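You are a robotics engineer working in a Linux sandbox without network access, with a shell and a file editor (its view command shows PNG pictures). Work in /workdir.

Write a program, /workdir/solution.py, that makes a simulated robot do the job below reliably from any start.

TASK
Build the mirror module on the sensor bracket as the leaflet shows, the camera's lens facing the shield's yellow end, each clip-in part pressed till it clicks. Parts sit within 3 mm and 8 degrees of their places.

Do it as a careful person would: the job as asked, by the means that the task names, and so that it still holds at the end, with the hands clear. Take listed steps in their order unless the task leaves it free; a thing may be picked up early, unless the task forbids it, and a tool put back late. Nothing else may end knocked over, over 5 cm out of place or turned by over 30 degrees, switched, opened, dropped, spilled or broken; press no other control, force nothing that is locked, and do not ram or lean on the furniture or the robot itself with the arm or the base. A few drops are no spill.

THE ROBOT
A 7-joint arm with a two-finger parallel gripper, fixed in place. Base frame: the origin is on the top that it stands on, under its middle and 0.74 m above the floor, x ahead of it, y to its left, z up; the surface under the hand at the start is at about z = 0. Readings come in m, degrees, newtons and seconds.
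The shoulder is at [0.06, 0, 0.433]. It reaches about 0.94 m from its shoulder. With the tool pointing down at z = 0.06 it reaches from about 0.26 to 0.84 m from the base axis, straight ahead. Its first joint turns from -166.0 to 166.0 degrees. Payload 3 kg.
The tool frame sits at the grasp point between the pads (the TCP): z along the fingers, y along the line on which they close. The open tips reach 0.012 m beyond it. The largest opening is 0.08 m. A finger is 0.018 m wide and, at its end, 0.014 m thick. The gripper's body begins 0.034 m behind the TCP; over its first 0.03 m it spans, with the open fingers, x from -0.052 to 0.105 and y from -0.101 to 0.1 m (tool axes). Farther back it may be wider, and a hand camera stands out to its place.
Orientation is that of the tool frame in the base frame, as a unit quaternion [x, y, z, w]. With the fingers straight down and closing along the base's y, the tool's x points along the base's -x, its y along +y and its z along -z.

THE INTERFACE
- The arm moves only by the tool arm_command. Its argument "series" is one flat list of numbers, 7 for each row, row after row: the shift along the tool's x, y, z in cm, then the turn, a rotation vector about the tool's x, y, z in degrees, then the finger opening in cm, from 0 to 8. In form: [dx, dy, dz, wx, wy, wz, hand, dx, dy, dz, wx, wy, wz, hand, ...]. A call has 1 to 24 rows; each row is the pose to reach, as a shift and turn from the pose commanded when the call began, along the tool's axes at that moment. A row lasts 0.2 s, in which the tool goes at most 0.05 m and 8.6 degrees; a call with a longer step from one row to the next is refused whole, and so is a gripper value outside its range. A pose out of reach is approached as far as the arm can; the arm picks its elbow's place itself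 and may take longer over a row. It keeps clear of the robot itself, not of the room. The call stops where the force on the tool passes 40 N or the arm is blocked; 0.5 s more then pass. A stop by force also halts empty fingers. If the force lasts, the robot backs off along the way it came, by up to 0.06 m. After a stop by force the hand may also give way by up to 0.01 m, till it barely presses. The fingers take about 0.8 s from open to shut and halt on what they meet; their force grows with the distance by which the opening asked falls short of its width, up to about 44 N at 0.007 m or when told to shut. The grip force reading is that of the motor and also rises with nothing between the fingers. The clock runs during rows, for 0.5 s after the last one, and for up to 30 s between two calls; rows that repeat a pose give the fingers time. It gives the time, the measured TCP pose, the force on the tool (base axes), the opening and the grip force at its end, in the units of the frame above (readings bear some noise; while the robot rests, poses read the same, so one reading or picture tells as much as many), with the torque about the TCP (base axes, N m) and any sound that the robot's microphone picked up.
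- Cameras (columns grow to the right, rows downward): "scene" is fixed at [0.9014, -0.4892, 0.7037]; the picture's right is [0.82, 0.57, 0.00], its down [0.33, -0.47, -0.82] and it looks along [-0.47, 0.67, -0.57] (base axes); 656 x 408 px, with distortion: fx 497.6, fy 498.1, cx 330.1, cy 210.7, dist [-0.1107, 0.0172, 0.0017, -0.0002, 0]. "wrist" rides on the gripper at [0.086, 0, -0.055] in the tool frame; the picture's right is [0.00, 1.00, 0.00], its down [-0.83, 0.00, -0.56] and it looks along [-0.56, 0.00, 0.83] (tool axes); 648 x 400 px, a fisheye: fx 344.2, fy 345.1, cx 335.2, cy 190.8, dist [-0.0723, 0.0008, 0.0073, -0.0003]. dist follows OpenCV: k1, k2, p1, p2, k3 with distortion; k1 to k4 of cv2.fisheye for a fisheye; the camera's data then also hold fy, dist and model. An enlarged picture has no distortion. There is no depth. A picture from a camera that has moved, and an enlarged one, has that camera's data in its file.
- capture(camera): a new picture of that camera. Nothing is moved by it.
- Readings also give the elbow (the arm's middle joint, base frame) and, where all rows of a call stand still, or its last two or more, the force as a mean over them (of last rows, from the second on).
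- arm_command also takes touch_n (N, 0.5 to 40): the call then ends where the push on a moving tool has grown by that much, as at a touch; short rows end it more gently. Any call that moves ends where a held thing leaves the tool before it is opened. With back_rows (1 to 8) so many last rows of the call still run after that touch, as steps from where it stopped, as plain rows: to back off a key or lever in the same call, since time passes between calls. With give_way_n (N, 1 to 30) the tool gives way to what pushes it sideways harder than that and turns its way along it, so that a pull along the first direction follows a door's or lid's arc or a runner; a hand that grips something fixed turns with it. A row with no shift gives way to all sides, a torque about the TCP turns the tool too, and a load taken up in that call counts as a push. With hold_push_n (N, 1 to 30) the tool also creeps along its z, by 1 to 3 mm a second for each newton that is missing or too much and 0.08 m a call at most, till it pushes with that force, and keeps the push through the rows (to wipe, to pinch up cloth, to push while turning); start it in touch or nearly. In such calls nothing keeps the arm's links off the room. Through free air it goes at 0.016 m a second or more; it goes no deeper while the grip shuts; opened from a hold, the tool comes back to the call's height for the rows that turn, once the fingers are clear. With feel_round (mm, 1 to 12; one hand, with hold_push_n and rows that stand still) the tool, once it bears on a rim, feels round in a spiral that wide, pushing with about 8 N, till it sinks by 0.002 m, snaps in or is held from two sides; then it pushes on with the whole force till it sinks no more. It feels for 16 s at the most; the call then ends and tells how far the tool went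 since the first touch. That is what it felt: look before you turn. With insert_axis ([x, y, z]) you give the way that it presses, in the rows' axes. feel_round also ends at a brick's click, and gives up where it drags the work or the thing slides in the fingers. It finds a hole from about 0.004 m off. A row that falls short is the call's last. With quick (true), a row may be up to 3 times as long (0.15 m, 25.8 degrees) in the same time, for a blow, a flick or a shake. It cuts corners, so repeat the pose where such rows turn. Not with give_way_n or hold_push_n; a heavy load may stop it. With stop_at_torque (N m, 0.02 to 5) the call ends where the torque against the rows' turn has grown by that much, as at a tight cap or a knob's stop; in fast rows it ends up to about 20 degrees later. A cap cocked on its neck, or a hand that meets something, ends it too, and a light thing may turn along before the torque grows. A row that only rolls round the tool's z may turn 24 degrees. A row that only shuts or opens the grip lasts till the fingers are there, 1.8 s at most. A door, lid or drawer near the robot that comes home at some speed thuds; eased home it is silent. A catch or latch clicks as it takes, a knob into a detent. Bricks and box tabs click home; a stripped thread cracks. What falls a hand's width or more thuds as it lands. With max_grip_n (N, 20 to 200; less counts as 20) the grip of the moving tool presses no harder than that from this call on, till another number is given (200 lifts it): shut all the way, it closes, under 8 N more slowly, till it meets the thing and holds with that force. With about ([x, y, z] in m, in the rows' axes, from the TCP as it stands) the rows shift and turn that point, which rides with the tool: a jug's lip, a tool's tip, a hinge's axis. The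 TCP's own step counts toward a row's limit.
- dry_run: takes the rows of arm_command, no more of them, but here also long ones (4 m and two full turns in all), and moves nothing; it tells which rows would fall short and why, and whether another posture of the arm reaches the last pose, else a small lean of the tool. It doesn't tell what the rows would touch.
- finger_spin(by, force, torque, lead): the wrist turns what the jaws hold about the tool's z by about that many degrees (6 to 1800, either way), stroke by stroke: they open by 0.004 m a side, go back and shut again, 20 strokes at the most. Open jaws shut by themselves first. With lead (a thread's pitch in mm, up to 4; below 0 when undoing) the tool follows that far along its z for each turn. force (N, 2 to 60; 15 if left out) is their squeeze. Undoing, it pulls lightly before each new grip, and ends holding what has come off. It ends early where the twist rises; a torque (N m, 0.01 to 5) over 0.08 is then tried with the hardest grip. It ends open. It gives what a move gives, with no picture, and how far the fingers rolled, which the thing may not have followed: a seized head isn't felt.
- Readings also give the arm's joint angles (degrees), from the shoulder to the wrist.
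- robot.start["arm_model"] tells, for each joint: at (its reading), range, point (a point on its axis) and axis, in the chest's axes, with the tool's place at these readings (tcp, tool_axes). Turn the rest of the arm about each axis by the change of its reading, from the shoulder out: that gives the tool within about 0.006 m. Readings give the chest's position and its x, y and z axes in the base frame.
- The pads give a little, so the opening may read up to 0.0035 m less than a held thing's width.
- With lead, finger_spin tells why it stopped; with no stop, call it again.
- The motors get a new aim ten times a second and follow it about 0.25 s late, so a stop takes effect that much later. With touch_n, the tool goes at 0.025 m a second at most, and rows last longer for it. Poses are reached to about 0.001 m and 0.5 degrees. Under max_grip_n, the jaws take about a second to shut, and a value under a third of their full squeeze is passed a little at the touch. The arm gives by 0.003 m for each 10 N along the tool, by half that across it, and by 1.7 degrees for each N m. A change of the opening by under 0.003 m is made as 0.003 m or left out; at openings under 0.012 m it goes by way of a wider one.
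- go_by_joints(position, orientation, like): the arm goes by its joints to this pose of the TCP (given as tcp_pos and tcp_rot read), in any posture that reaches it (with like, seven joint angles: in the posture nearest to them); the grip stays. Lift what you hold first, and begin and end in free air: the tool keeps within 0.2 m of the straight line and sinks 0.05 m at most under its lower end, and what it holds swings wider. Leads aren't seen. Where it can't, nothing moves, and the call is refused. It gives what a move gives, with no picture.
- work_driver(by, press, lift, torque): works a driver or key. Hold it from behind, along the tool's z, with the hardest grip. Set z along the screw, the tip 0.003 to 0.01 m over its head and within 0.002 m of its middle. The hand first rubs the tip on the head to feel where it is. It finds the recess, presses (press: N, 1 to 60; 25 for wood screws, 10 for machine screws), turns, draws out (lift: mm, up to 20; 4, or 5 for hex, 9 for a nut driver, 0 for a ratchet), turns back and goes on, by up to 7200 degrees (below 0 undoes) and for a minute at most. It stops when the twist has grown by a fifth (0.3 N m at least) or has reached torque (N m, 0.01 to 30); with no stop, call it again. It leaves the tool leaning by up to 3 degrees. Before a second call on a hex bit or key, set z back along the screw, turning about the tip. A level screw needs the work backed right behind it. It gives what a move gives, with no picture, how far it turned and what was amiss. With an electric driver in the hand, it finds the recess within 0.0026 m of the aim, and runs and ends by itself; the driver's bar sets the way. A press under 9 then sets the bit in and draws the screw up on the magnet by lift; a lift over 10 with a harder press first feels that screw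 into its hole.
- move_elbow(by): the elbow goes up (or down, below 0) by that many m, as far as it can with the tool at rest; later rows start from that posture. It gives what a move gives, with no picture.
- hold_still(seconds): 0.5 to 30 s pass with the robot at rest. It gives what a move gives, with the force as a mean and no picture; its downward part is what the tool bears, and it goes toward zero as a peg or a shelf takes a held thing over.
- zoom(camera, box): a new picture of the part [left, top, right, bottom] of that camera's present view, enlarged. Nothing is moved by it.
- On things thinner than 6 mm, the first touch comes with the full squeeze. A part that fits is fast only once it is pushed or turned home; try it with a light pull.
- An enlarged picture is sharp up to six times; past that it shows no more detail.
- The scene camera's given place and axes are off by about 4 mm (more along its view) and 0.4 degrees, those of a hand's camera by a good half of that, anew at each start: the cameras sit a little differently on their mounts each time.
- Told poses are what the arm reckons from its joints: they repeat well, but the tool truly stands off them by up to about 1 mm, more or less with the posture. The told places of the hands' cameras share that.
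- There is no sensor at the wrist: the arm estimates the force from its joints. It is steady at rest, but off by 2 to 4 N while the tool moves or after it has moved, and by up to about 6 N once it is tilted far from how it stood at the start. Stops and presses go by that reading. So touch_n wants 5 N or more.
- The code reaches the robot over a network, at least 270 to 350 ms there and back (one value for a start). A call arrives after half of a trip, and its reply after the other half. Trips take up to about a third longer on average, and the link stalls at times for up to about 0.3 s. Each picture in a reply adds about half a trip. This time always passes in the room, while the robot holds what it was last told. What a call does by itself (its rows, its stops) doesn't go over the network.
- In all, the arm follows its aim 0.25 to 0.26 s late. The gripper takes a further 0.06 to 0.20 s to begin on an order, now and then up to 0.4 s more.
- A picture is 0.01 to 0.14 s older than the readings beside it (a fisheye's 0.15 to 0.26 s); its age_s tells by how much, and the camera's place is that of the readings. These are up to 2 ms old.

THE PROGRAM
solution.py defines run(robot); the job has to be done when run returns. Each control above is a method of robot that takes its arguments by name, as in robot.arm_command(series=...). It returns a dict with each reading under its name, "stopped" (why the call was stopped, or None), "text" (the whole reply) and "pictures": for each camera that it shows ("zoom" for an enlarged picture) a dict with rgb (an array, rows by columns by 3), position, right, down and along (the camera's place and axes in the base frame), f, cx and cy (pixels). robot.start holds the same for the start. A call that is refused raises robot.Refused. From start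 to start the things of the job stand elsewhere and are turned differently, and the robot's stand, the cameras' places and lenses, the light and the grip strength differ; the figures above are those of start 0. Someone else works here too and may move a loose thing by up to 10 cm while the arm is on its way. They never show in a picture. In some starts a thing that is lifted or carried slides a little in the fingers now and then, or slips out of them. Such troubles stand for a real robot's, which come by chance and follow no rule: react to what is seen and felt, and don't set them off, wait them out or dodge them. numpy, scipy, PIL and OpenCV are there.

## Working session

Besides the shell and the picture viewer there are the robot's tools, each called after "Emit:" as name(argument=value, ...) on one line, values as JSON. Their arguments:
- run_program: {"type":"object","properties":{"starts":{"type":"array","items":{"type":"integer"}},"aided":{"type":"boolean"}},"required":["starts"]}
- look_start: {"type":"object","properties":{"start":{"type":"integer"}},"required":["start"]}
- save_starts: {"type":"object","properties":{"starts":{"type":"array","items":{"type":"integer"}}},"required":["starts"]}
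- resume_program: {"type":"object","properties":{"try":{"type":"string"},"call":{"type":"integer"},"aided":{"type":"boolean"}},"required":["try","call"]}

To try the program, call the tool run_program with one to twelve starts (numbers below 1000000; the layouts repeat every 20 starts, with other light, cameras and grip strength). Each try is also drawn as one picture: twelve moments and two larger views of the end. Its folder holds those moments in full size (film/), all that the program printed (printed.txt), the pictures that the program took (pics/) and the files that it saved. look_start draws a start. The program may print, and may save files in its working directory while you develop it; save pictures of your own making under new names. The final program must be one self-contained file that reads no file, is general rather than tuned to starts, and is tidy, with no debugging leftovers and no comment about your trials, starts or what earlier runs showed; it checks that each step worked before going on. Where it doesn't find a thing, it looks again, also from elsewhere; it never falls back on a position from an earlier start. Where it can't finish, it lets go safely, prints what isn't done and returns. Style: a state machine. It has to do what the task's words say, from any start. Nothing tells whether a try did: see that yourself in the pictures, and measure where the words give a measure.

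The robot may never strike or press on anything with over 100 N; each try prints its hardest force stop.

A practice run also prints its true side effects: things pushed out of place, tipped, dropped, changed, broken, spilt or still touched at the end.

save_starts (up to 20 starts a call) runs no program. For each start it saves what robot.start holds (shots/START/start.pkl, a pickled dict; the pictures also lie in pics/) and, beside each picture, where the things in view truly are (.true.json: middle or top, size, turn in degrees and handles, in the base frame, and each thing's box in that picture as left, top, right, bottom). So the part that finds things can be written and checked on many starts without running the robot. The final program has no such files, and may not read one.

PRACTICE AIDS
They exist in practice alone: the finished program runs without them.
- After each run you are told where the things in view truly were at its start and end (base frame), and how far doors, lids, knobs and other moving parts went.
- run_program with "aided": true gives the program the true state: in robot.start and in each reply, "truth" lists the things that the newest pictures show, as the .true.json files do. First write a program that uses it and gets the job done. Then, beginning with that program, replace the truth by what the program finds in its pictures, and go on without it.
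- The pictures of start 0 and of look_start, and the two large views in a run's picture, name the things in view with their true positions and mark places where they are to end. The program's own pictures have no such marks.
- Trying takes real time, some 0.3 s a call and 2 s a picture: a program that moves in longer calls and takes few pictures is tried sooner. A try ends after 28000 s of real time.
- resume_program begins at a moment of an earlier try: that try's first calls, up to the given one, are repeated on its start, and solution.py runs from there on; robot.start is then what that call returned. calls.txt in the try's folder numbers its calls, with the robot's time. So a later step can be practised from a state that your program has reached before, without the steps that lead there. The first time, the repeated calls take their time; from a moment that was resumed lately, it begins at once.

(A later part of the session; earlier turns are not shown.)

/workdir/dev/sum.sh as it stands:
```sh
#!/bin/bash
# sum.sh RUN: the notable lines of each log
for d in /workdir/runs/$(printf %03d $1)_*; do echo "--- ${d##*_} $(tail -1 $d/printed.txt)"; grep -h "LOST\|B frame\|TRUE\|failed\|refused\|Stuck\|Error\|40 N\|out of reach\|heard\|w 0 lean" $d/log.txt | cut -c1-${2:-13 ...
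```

```bash
cd /workdir; dev/sum.sh 37 | head -120
```

```text
--- start82 step 9
 185 == humidity sensor: cost 0.7 w 0 lean 24 > 24 seat False tilt 0 > 0
 266   in B frame [ 0.04 -0.01  0.05] from 0.266 to 0.010 call 126
 266   LOST at [ 0.46 -0.08  0.05] None
 707   in B frame [ 0.37 -0.14  0.09] from 0.070 to 0.373 call 338
 707   LOST at [ 0.59 -0.41  0.09] stopped in row 5: the held thing left the tool; the commanded pose is now the measured one
--- start90 step 9
 361 == sensor cover: cost 0.5 w 0 lean 16 > 16 seat False tilt 0 > 0
--- start91 step 9
--- start92 step 9
--- start93 step 4
 711 refused: Refused: it found no way there; nothing moved
 711 refused: Refused: it found no way there; nothing moved
 713 refused: Refused: it found no way there; nothing moved
 713 refused: Refused: it found no way there; nothing moved
 713 refused: Refused: it found no way there; nothing moved
 715 refused: Refused: it found no way there; nothing moved
 715 refused: Refused: it found no way there; nothing moved
 717 refused: Refused: it found no way there; nothing moved
    raise Stuck(f"too many tries to {what}")
<run_path>.Stuck: too many tries to examine a part
--- start94 step 9
 409   in B frame [-0.4   0.11  0.1 ] from 0.069 to 0.453 call 201
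 409   LOST at [ 0.39 -0.04  0.1 ] stopped in row 5: the held thing left the tool; the commanded pose is now the measured one
--- start95 step 9
 376 == sensor cover: cost 0.6 w 0 lean 24 > 24 seat False tilt 0 > 0
 500 == mirror stem: cost 2.5 w 0 lean 46 > 46 seat False tilt 93 > 93
--- start96 step 9
 133   in B frame [-0.16  0.01  0.09] from 0.068 to 0.263 call 64
 133   LOST at [0.28 0.12 0.09] stopped in row 4: the held thing left the tool; the commanded pose is now the measured one
      [190] heard: thud
 190   in B frame [0.23 0.2  0.39] from 0.579 to 0.370 call 91
 190   LOST at [ 0.48 -0.27  0.39] the held thing left the tool; the commanded pose is now the measured one
 699   in B frame [-0.08  0.08  0.11] from 0.208 to 0.078 call 291
 699   LOST at [0.35 0.04 0.11] the held thing left the tool; the commanded pose is now the measured one
--- start97 step 9
 204   in B frame [ 0.04 -0.01  0.06] from 0.143 to 0.021 call 103
 204   LOST at [0.55 0.18 0.06] stopped in row 5: the held thing left the tool; the commanded pose is now the measured one
      [295] stopped in row 5: the force on the tool passed its limit at 40 N (the readings are from after the stop); the commanded
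 447 == sensor cover: cost 1.3 w 0 lean 32 > 32 seat False tilt 0 > 0
--- start98 step 9
--- start99 step 9
```

```bash
cd /workdir; ls runs/037_start93; cut -c1-220 runs/037_start93/log.txt | head -150
```

```text
calls.txt
film
film.png
log.txt
pics
printed.txt
snaps.pk
solution.py
told.pk
   9 bracket 0.50
   9 leaflet 0.57 [ 0.74 -0.  ] -123
  14   view 0.50 [0.52 0.13]
  18   view 0.56 [0.52 0.13]
  26   view 0.55 [0.52 0.13]
  26 calibrated 0.73 [519.55 130.82] -135.28 [ 0.62  0.41 -3.65] [-0.21  0.09  0.09]
  26 survey: 5693 open, worth 1.00, missing ['lane camera', 'glare shield', 'humidity sensor', 'sensor lens', 'light sensor', 'sensor cover', 'sensor cover', 'mirror stem', 'mirror head']
  32    lane camera=0.18 glare shield=0.16 sensor lens=0.86 light sensor=0.16 mirror stem=0.60
  32    lane camera=0.18 glare shield=0.16 light sensor=0.16 mirror stem=0.60
  32    
  32    lane camera=0.18 glare shield=0.13 light sensor=0.22 sensor cover=0.25 mirror head=0.74
  32    
  32    
  32    lane camera=0.17 glare shield=0.19 light sensor=0.85
  32    
  32 survey: 3081 open, worth 0.99, missing ['lane camera', 'glare shield', 'humidity sensor', 'sensor cover', 'sensor cover']
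  53    lane camera=0.66 glare shield=0.17 sensor cover=0.86
  53    lane camera=0.66 glare shield=0.17
  53    glare shield=0.17
  53    glare shield=0.16 sensor cover=0.94
  53    
  53    glare shield=0.90
  53    
  53 survey: 913 open, worth 0.73, missing ['humidity sensor']
  68    humidity sensor=0.87
  68 survey: 390 open, worth 0.28, missing []
  68 -- snap 0 call 34
  68 == lane camera: cost 0.6 w 36 lean 0 > 0 seat True tilt 0 > 0
  79   look [0.85, 0.85, 0.19, 0.61, 0.18] 0.85
  79     moved [0.88 0.31 0.4 ] 0.1
  88   grasp off [ 0.49  0.43 -0.3 ] width 35.3
  99   in hand 0.78 [-0.42  0.36  0.51] [ 0.12 -0.23  0.23] snap 1
  99   seat 0.74 [-0.45 -0.16 -0.06] [-0.12  0.1  -0.  ]
 105   over [ 0.17 -0.44  8.55] [-0.19 -0.16  0.02]
 107   press [0.37 0.46 1.55] [0.7 0.4 1. ] 0
 109   press [0.47 0.46 1.35] [-1.9 -0.8  8.2] 0
 111   press [0.57 0.46 1.25] [-4.1 -1.5 13.1] 0
 113   press [0.57 0.36 1.15] [-3.7 -2.  17.2] 0
 115   press [0.37 0.06 0.25] [-5.6 -3.  22.8] 1
 121   seat 0.71 [-0.14 -0.19 -0.13] [-0.05  0.11 -0.  ]
 121   check 0.87 [ 0.19 -0.2   0.43] [-0.02  0.02 -0.03]
 121 -- snap 2 call 59
 121 == glare shield: cost 0.7 w 36 lean 0 > 0 seat True tilt 0 > 0
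 127   look [0.82, 0.82, 0.08, 0.41, 0.1] 0.82
 127     moved [ 1.13 -0.35  0.96] 0.0
 137   grasp off [ 0.3   0.01 -0.54] width 35.3
 146   in hand 0.91 [-0.12  0.31 -0.84] [-0.45 -0.02  0.09] snap 3
 146   seat 0.73 [ 0.19 -0.01  0.14] [ 0.05  0.13 -0.02]
 152   over [ 0.54 -0.18  7.01] [ 0.26 -0.42 -0.23]
 154   press [ 0.34 -0.08  3.51] [ 0.7 -0.8  0.7] 0
 156   press [ 0.24 -0.08  3.31] [-2.8 -1.7  8. ] 0
 158   press [0.04 0.12 1.21] [-2.  -1.1  9.2] 1
 164   seat 0.77 [-0.24  0.32  0.08] [0.09 0.2  0.02]
 164   check 0.63 [ 0.15 -0.16  1.26] [-1.54  0.02 -0.21]
 164 -- snap 4 call 81
 164 == humidity sensor: cost 0.9 w 18 lean 0 > 0 seat True tilt 0 > 0
 170   look [0.94, 0.94, 0.35, 0.94, 0.35] 0.94
 170     moved [-1.48  2.07  0.31] 0.1
 178   grasp off [ 0.26 -0.01  0.21] width 17.0
 188   in hand 0.85 [ 0.02  0.34 -0.49] [-0.23 -0.23  0.46] snap 5
 188   seat 0.70 [-0.15 -0.2   0.12] [ 0.09 -0.02  0.07]
 193   over [ 0.03 -0.08  7.77] [-0.23 -0.05 -0.12]
 195   press [-0.07 -0.28  1.67] [-1.8  0.8 -0.1] 0
 197   press [0.23 0.02 1.47] [-4.4  0.4  9.9] 0
 199   press [0.23 0.02 1.37] [-4.4 -0.8 15.1] 0
 201   press [-0.07 -0.18  0.47] [-4.7 -1.  18.1] 1
 207   seat 0.76 [-0.04 -0.24  0.36] [ 0.05 -0.07  0.02]
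 207   check 0.92 [-0.06 -0.01  0.27] [ 0.03 -0.02 -0.08]
 207 -- snap 6 call 104
 207 == sensor lens: cost 2.6 w 32 lean 12 > 12 seat True tilt 0 > 0
 213   look [0.75, 0.75] 0.75
 213     moved [-1.18  0.66  0.18] 0.0
 221   grasp off [ 0.32 -0.18  0.19] width 29.3
 230   in hand 0.83 [ 0.04  0.36 -0.33] [ 0.13  0.02 -0.05] snap 7
 230   seat 0.82 [0.35 0.23 0.18] [0.23 0.06 0.02]
 236   over [-0.92  0.02 19.82] [ 0.13 -0.15 -0.14]
 239   press [0.28 0.12 0.22] [-1.  -0.7  1.4] 0
 245   seat 0.77 [0.27 0.23 0.05] [0.11 0.04 0.05]
 245   check 0.76 [0.33 0.03 0.49] [0.03 0.15 0.23]
 245 -- snap 8 call 124
 245 == light sensor: cost 9.3 w 40 lean 54 > 54 seat False tilt 0 > 0
 252   look [0.02, 0.03] 0.10
 252 survey: 4806 open, worth 0.96, missing ['light sensor']
 256 survey: 2836 open, worth 0.96, missing ['light sensor']
 260 survey: 1981 open, worth 0.81, missing ['light sensor']
 265 survey: 1651 open, worth 0.81, missing ['light sensor']
 270    light sensor=0.22
 270 survey: 524 open, worth 0.32, missing ['light sensor']
 274    light sensor=0.21
 274    
 274 survey: 239 open, worth 0.16, missing ['light sensor']
 280    
 280 survey: 193 open, worth 0.15, missing ['light sensor']
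 286    
 286    light sensor=0.06
 286 survey: 134 open, worth 0.15, missing ['light sensor']
 294 survey: 119 open, worth 0.15, missing ['light sensor']
 300    
 300    
 300 survey: 92 open, worth 0.14, missing ['light sensor']
 308 survey: 20 open, worth 0.06, missing ['light sensor']
 313    light sensor=0.12
 313 survey: 6 open, worth 0.02, missing ['light sensor']
 319    
 319 survey: 1 open, worth 0.00, missing ['light sensor']
 323    
 323    
 323 survey: 0 open, worth 0.00, missing ['light sensor']
 323 survey: 4790 open, worth 0.96, missing ['light sensor']
 333    leads [(0.3, array([0.52, 0.13]), 0.14), (np.float64(0.68), array([ 0.15, -0.33]), np.float64(0.113)), (np.float64(0.6), array([ 0.31, -0.49]), np.float64(0.115)), (np.float64(0.06), array([0.13, 0.06]), np.float
 333   -- examine snap 9 call 186
 342   examine light sensor [0.13 0.06 0.  ] r 0.12 views 1 share 0.00 
 342   -- examine snap 10 call 190
 364   examine light sensor [0.52 0.13 0.  ] r 0.14 views 3 share 0.42 [0.52 0.07 0.03] tilt 174
 364   -- examine snap 11 call 201
 387   examine light sensor [0.52 0.07 0.03] r 0.02 views 3 share 0.41 [0.52 0.07 0.04] tilt 171
 387   -- examine snap 12 call 211
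 413   examine light sensor [ 0.31 -0.49  0.  ] r 0.12 views 3 share 0.21 [ 0.24 -0.6   0.02] tilt 97
 413   -- examine snap 13 call 222
 439   examine light sensor [ 0.15 -0.33  0.  ] r 0.11 views 3 share 0.33 [ 0.25 -0.43  0.01] tilt 52
 439 survey: 2839 open, worth 0.96, missing ['light sensor']
 451    leads [(np.float64(0.64), array([ 0.19, -0.29]), np.float64(0.093)), (np.float64(0.57), array([ 0.32, -0.45]), np.float64(0.076))]
 451   -- examine snap 14 call 237
 471   examine light sensor [ 0.32 -0.45  0.  ] r 0.08 views 3 share 0.12 [ 0.24 -0.37  0.01] tilt 119
 471   -- examine snap 15 call 248
 495   examine light sensor [ 0.19 -0.29  0.  ] r 0.09 views 3 share 0.19 [ 0.19 -0.38  0.02] tilt 59
 495 survey: 1734 open, worth 0.62, missing ['light sensor']
 509    leads []
 509 survey: 1044 open, worth 0.53, missing ['light sensor']
 513    leads [(np.float64(0.61), array([ 0.23, -0.51]), np.float64(0.045))]
 513   -- examine snap 16 call 266
 529   examine light sensor [ 0.23 -0.51  0.  ] r 0.04 views 3 share 0.20 [ 0.2  -0.54  0.02] tilt 90
 529 survey: 896 open, worth 0.53, missing ['light sensor']
 543    leads [(np.float64(0.17), array([ 0.11, -0.06]), np.float64(0.054))]
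 543   -- examine snap 17 call 279
 543   examine light sensor [ 0.11 -0.06  0.  ] r 0.05 views 0 share 0.00 
 543 survey: 720 open, worth 0.42, missing ['light sensor']
 548    leads []
 548 survey: 621 open, worth 0.42, missing ['light sensor']
 554    leads [(np.float64(0.81), array([ 0.37, -0.42]), np.float64(0.074)), (np.float64(0.31), array([0.11, 0.11]), np.float64(0.098))]
 554   -- examine snap 18 call 285
 565   examine light sensor [0.11 0.11 0.  ] r 0.10 views 1 share 0.00 
 565   -- examine snap 19 call 290
 586   examine light sensor [ 0.37 -0.42  0.  ] r 0.07 views 3 share 0.00 [ 0.29 -0.5   0.02] tilt 164
 586 survey: 580 open, worth 0.42, missing ['light sensor']
 597    leads [(np.float64(0.85), array([0.93, 0.46]), np.float64(0.091)), (np.float64(1.25), array([1.14, 0.33]), np.float64(0.119))]
 597   -- examine snap 20 call 305
 623   examine light sensor [0.93 0.46 0.  ] r 0.09 views 3 share 0.30 [0.96 0.42 0.02] tilt 102
 623   -- examine snap 21 call 319
 623   examine light sensor [1.14 0.33 0.  ] r 0.12 views 0 share 0.00 
```

View /workdir/runs/037_start93/film.png

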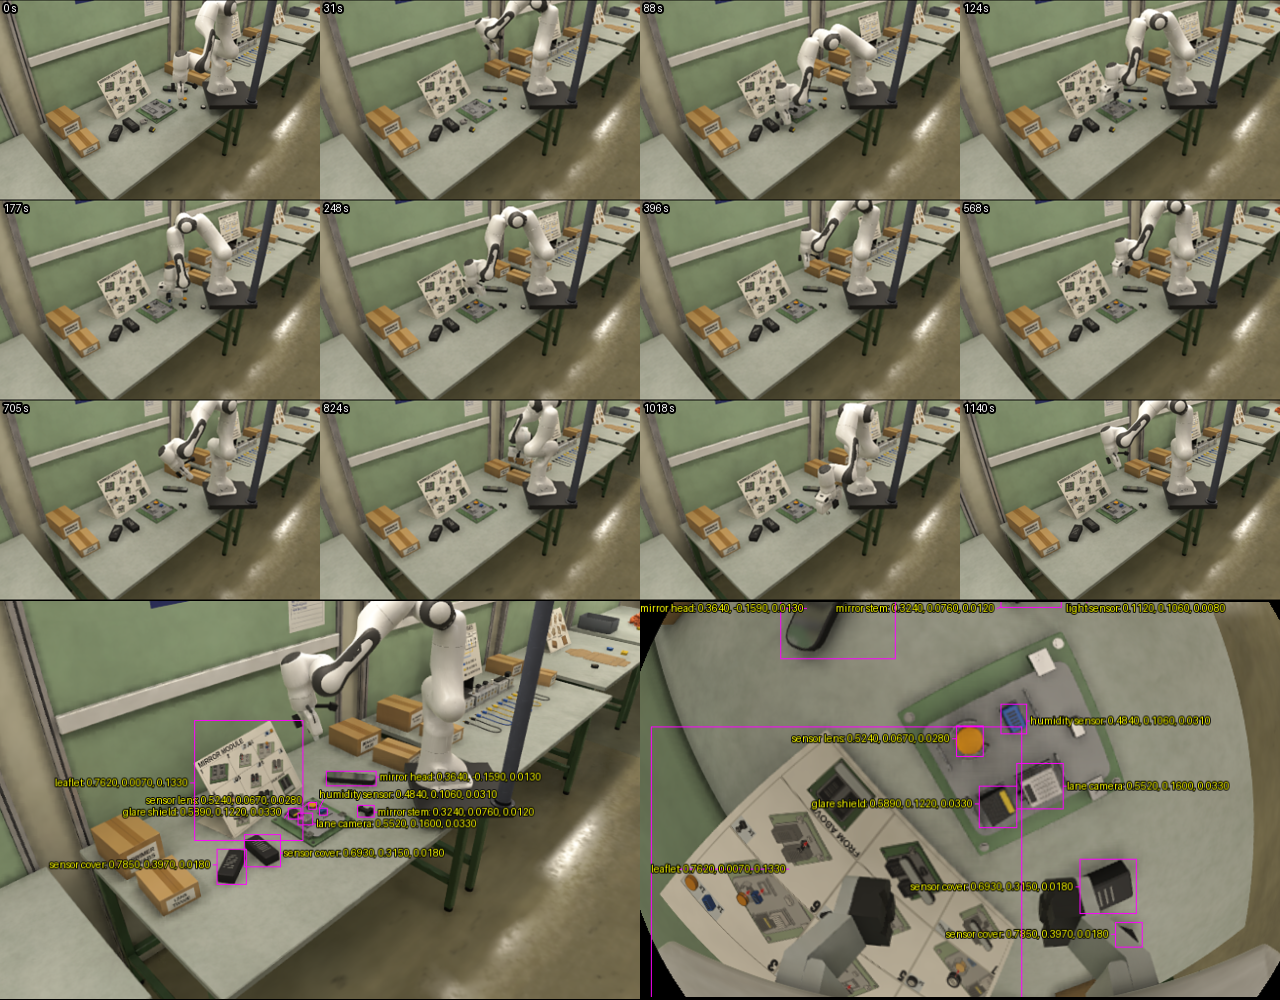

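```bash
cd /workdir; cut -c1-260 runs/037_start93/log.txt | tail -n +150 | head -60; sed -n 120,135p runs/037_start93/calls.txt | cut -c1-200; cat runs/037_start93/printed.txt | head -20 | cut -c1-200; wc -l src/*
```

```text
 623   examine light sensor [1.14 0.33 0.  ] r 0.12 views 0 share 0.00 
 623 survey: 228 open, worth 0.29, missing ['light sensor']
 638    leads []
 638 survey: 217 open, worth 0.29, missing ['light sensor']
 648    leads []
 648 survey: 26 open, worth 0.08, missing ['light sensor']
 654    leads [(np.float64(0.52), array([ 0.31, -0.4 ]), np.float64(0.051)), (np.float64(0.34), array([0.09, 0.05]), np.float64(0.14))]
 654   -- examine snap 22 call 332
 654   examine light sensor [0.09 0.05 0.  ] r 0.14 views 0 share 0.00 
 654   -- examine snap 23 call 332
 676   examine light sensor [ 0.31 -0.4   0.  ] r 0.05 views 3 share 0.18 [ 0.31 -0.39  0.02] tilt 89
 676 survey: 23 open, worth 0.08, missing ['light sensor']
 691    leads [(np.float64(0.75), array([0.91, 0.04]), np.float64(0.076)), (np.float64(0.92), array([1.07, 0.28]), np.float64(0.077))]
 691   -- examine snap 24 call 349
 691   examine light sensor [0.91 0.04 0.  ] r 0.08 views 0 share 0.00 
 691   -- examine snap 25 call 349
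 691   examine light sensor [1.07 0.28 0.  ] r 0.08 views 0 share 0.00 
 691 survey: 18 open, worth 0.06, missing ['light sensor']
 694    leads []
 694 survey: 12 open, worth 0.05, missing ['light sensor']
 694 survey: 5322 open, worth 0.99, missing ['light sensor', 'sensor cover', 'sensor cover', 'mirror stem', 'mirror head']
 703    sensor cover=0.29 mirror stem=0.24 mirror head=0.77
 703    mirror stem=0.26
 703    mirror stem=0.75
 703    
 703    leads [(0.3, array([0.52, 0.13]), 0.14), (np.float64(0.43), array([ 0.15, -0.33]), np.float64(0.112)), (np.float64(0.6), array([ 0.31, -0.49]), np.float64(0.114)), (np.float64(0.06), array([0.13, 0.05]), np.float64(0.127))]
 703   -- examine snap 26 call 358
 711 refused: Refused: it found no way there; nothing moved
 711 refused: Refused: it found no way there; nothing moved
 713 refused: Refused: it found no way there; nothing moved
 713 refused: Refused: it found no way there; nothing moved
 713    NO ROUTE snap 27
 713 refused: Refused: it found no way there; nothing moved
 715 refused: Refused: it found no way there; nothing moved
 715 refused: Refused: it found no way there; nothing moved
 717 refused: Refused: it found no way there; nothing moved
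 717    NO ROUTE snap 28
 723   examine light sensor [0.13 0.05 0.  ] r 0.13 views 1 share 0.00 
 723   -- examine snap 29 call 374
 742   examine light sensor [0.52 0.13 0.  ] r 0.14 views 3 share 0.36 [0.52 0.07 0.03] tilt 167
 742   -- examine snap 30 call 385
 770   examine light sensor [ 0.15 -0.33  0.  ] r 0.11 views 3 share 0.21 [ 0.25 -0.42  0.02] tilt 129
 770   -- examine snap 31 call 397
 794   examine light sensor [ 0.31 -0.49  0.  ] r 0.11 views 3 share 0.20 [ 0.21 -0.6   0.02] tilt 136
 794 survey: 3081 open, worth 0.99, missing ['light sensor', 'sensor cover', 'sensor cover']
 805    sensor cover=0.94
 805    
 805    leads [(np.float64(0.62), array([ 0.16, -0.27]), np.float64(0.07)), (np.float64(0.94), array([0.78, 0.42]), np.float64(0.077))]
 805   -- examine snap 32 call 412
 829   examine light sensor [ 0.16 -0.27  0.  ] r 0.07 views 3 share 0.15 [ 0.13 -0.23  0.01] tilt 93
 829   -- examine snap 33 call 423
 859   examine light sensor [0.78 0.42 0.  ] r 0.08 views 3 share 0.27 [0.7  0.34 0.05] tilt 98
 859 survey: 1590 open, worth 0.74, missing ['light sensor', 'sensor cover']
 873    leads [(np.float64(0.61), array([ 0.23, -0.51]), np.float64(0.047))]
 873   -- examine snap 34 call 441
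 892   examine light sensor [ 0.23 -0.51  0.  ] r 0.05 views 3 share 0.13 [ 0.18 -0.56  0.02] tilt 109
 892 survey: 1306 open, worth 0.74, missing ['light sensor', 'sensor cover']
 904    sensor cover=0.70
 904    
 904    leads [(np.float64(0.13), array([ 0.12, -0.02]), np.float64(0.092))]
120 238.8 s arm_command
121 240.8 s arm_command
122 242.1 s arm_command
123 244.6 s arm_command
124 244.9 s zoom
125 247.7 s arm_command
126 249.1 s go_by_joints
127 250.6 s go_by_joints
128 251.9 s hold_still
129 252.3 s zoom
130 255.0 s go_by_joints
131 256.4 s hold_still
132 256.8 s capture
133 258.7 s go_by_joints
134 260.0 s hold_still
135 260.4 s capture
Not fitted: light sensor, sensor cover, sensor cover, mirror stem, mirror head (too many tries to examine a part).
step 4
   160 src/10_geom.py
   148 src/20_shape.py
    79 src/25_models.py
   170 src/27_parts.py
   109 src/30_fit.py
   106 src/40_find.py
   261 src/45_bench.py
   187 src/47_hunt.py
    69 src/50_arm.py
    96 src/55_room.py
   244 src/60_plan.py
   101 src/62_route.py
   102 src/70_robot.py
   603 src/80_job.py
  2435 total
```

```bash
cd /workdir; ls runs/037_start93/film; python3 - <<'E'
from PIL import Image
import glob
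fs=sorted(glob.glob('runs/037_start93/film/*'))
ims=[]
for f in fs[:8]:
    im=Image.open(f); 
    w,h=im.size
    ims.append(im.crop((int(w*0.45),int(h*0.3),int(w*0.8),int(h*0.7))).resize((460,326),Image.LANCZOS))
    print(f,im.size)
o=Image.new('RGB',(460*4,326*2))
for i,im in enumerate(ims): o.paste(im,((i%4)*460,(i//4)*326))
o.save('pics/f93.png')
E
```

```text
00_0s.png
01_31s.png
02_88s.png
03_124s.png
04_177s.png
05_248s.png
06_396s.png
07_568s.png
08_705s.png
09_824s.png
10_1018s.png
11_1140s.png
runs/037_start93/film/00_0s.png (640, 400)
runs/037_start93/film/01_31s.png (640, 400)
runs/037_start93/film/02_88s.png (640, 400)
runs/037_start93/film/03_124s.png (640, 400)
runs/037_start93/film/04_177s.png (640, 400)
runs/037_start93/film/05_248s.png (640, 400)
runs/037_start93/film/06_396s.png (640, 400)
runs/037_start93/film/07_568s.png (640, 400)
```

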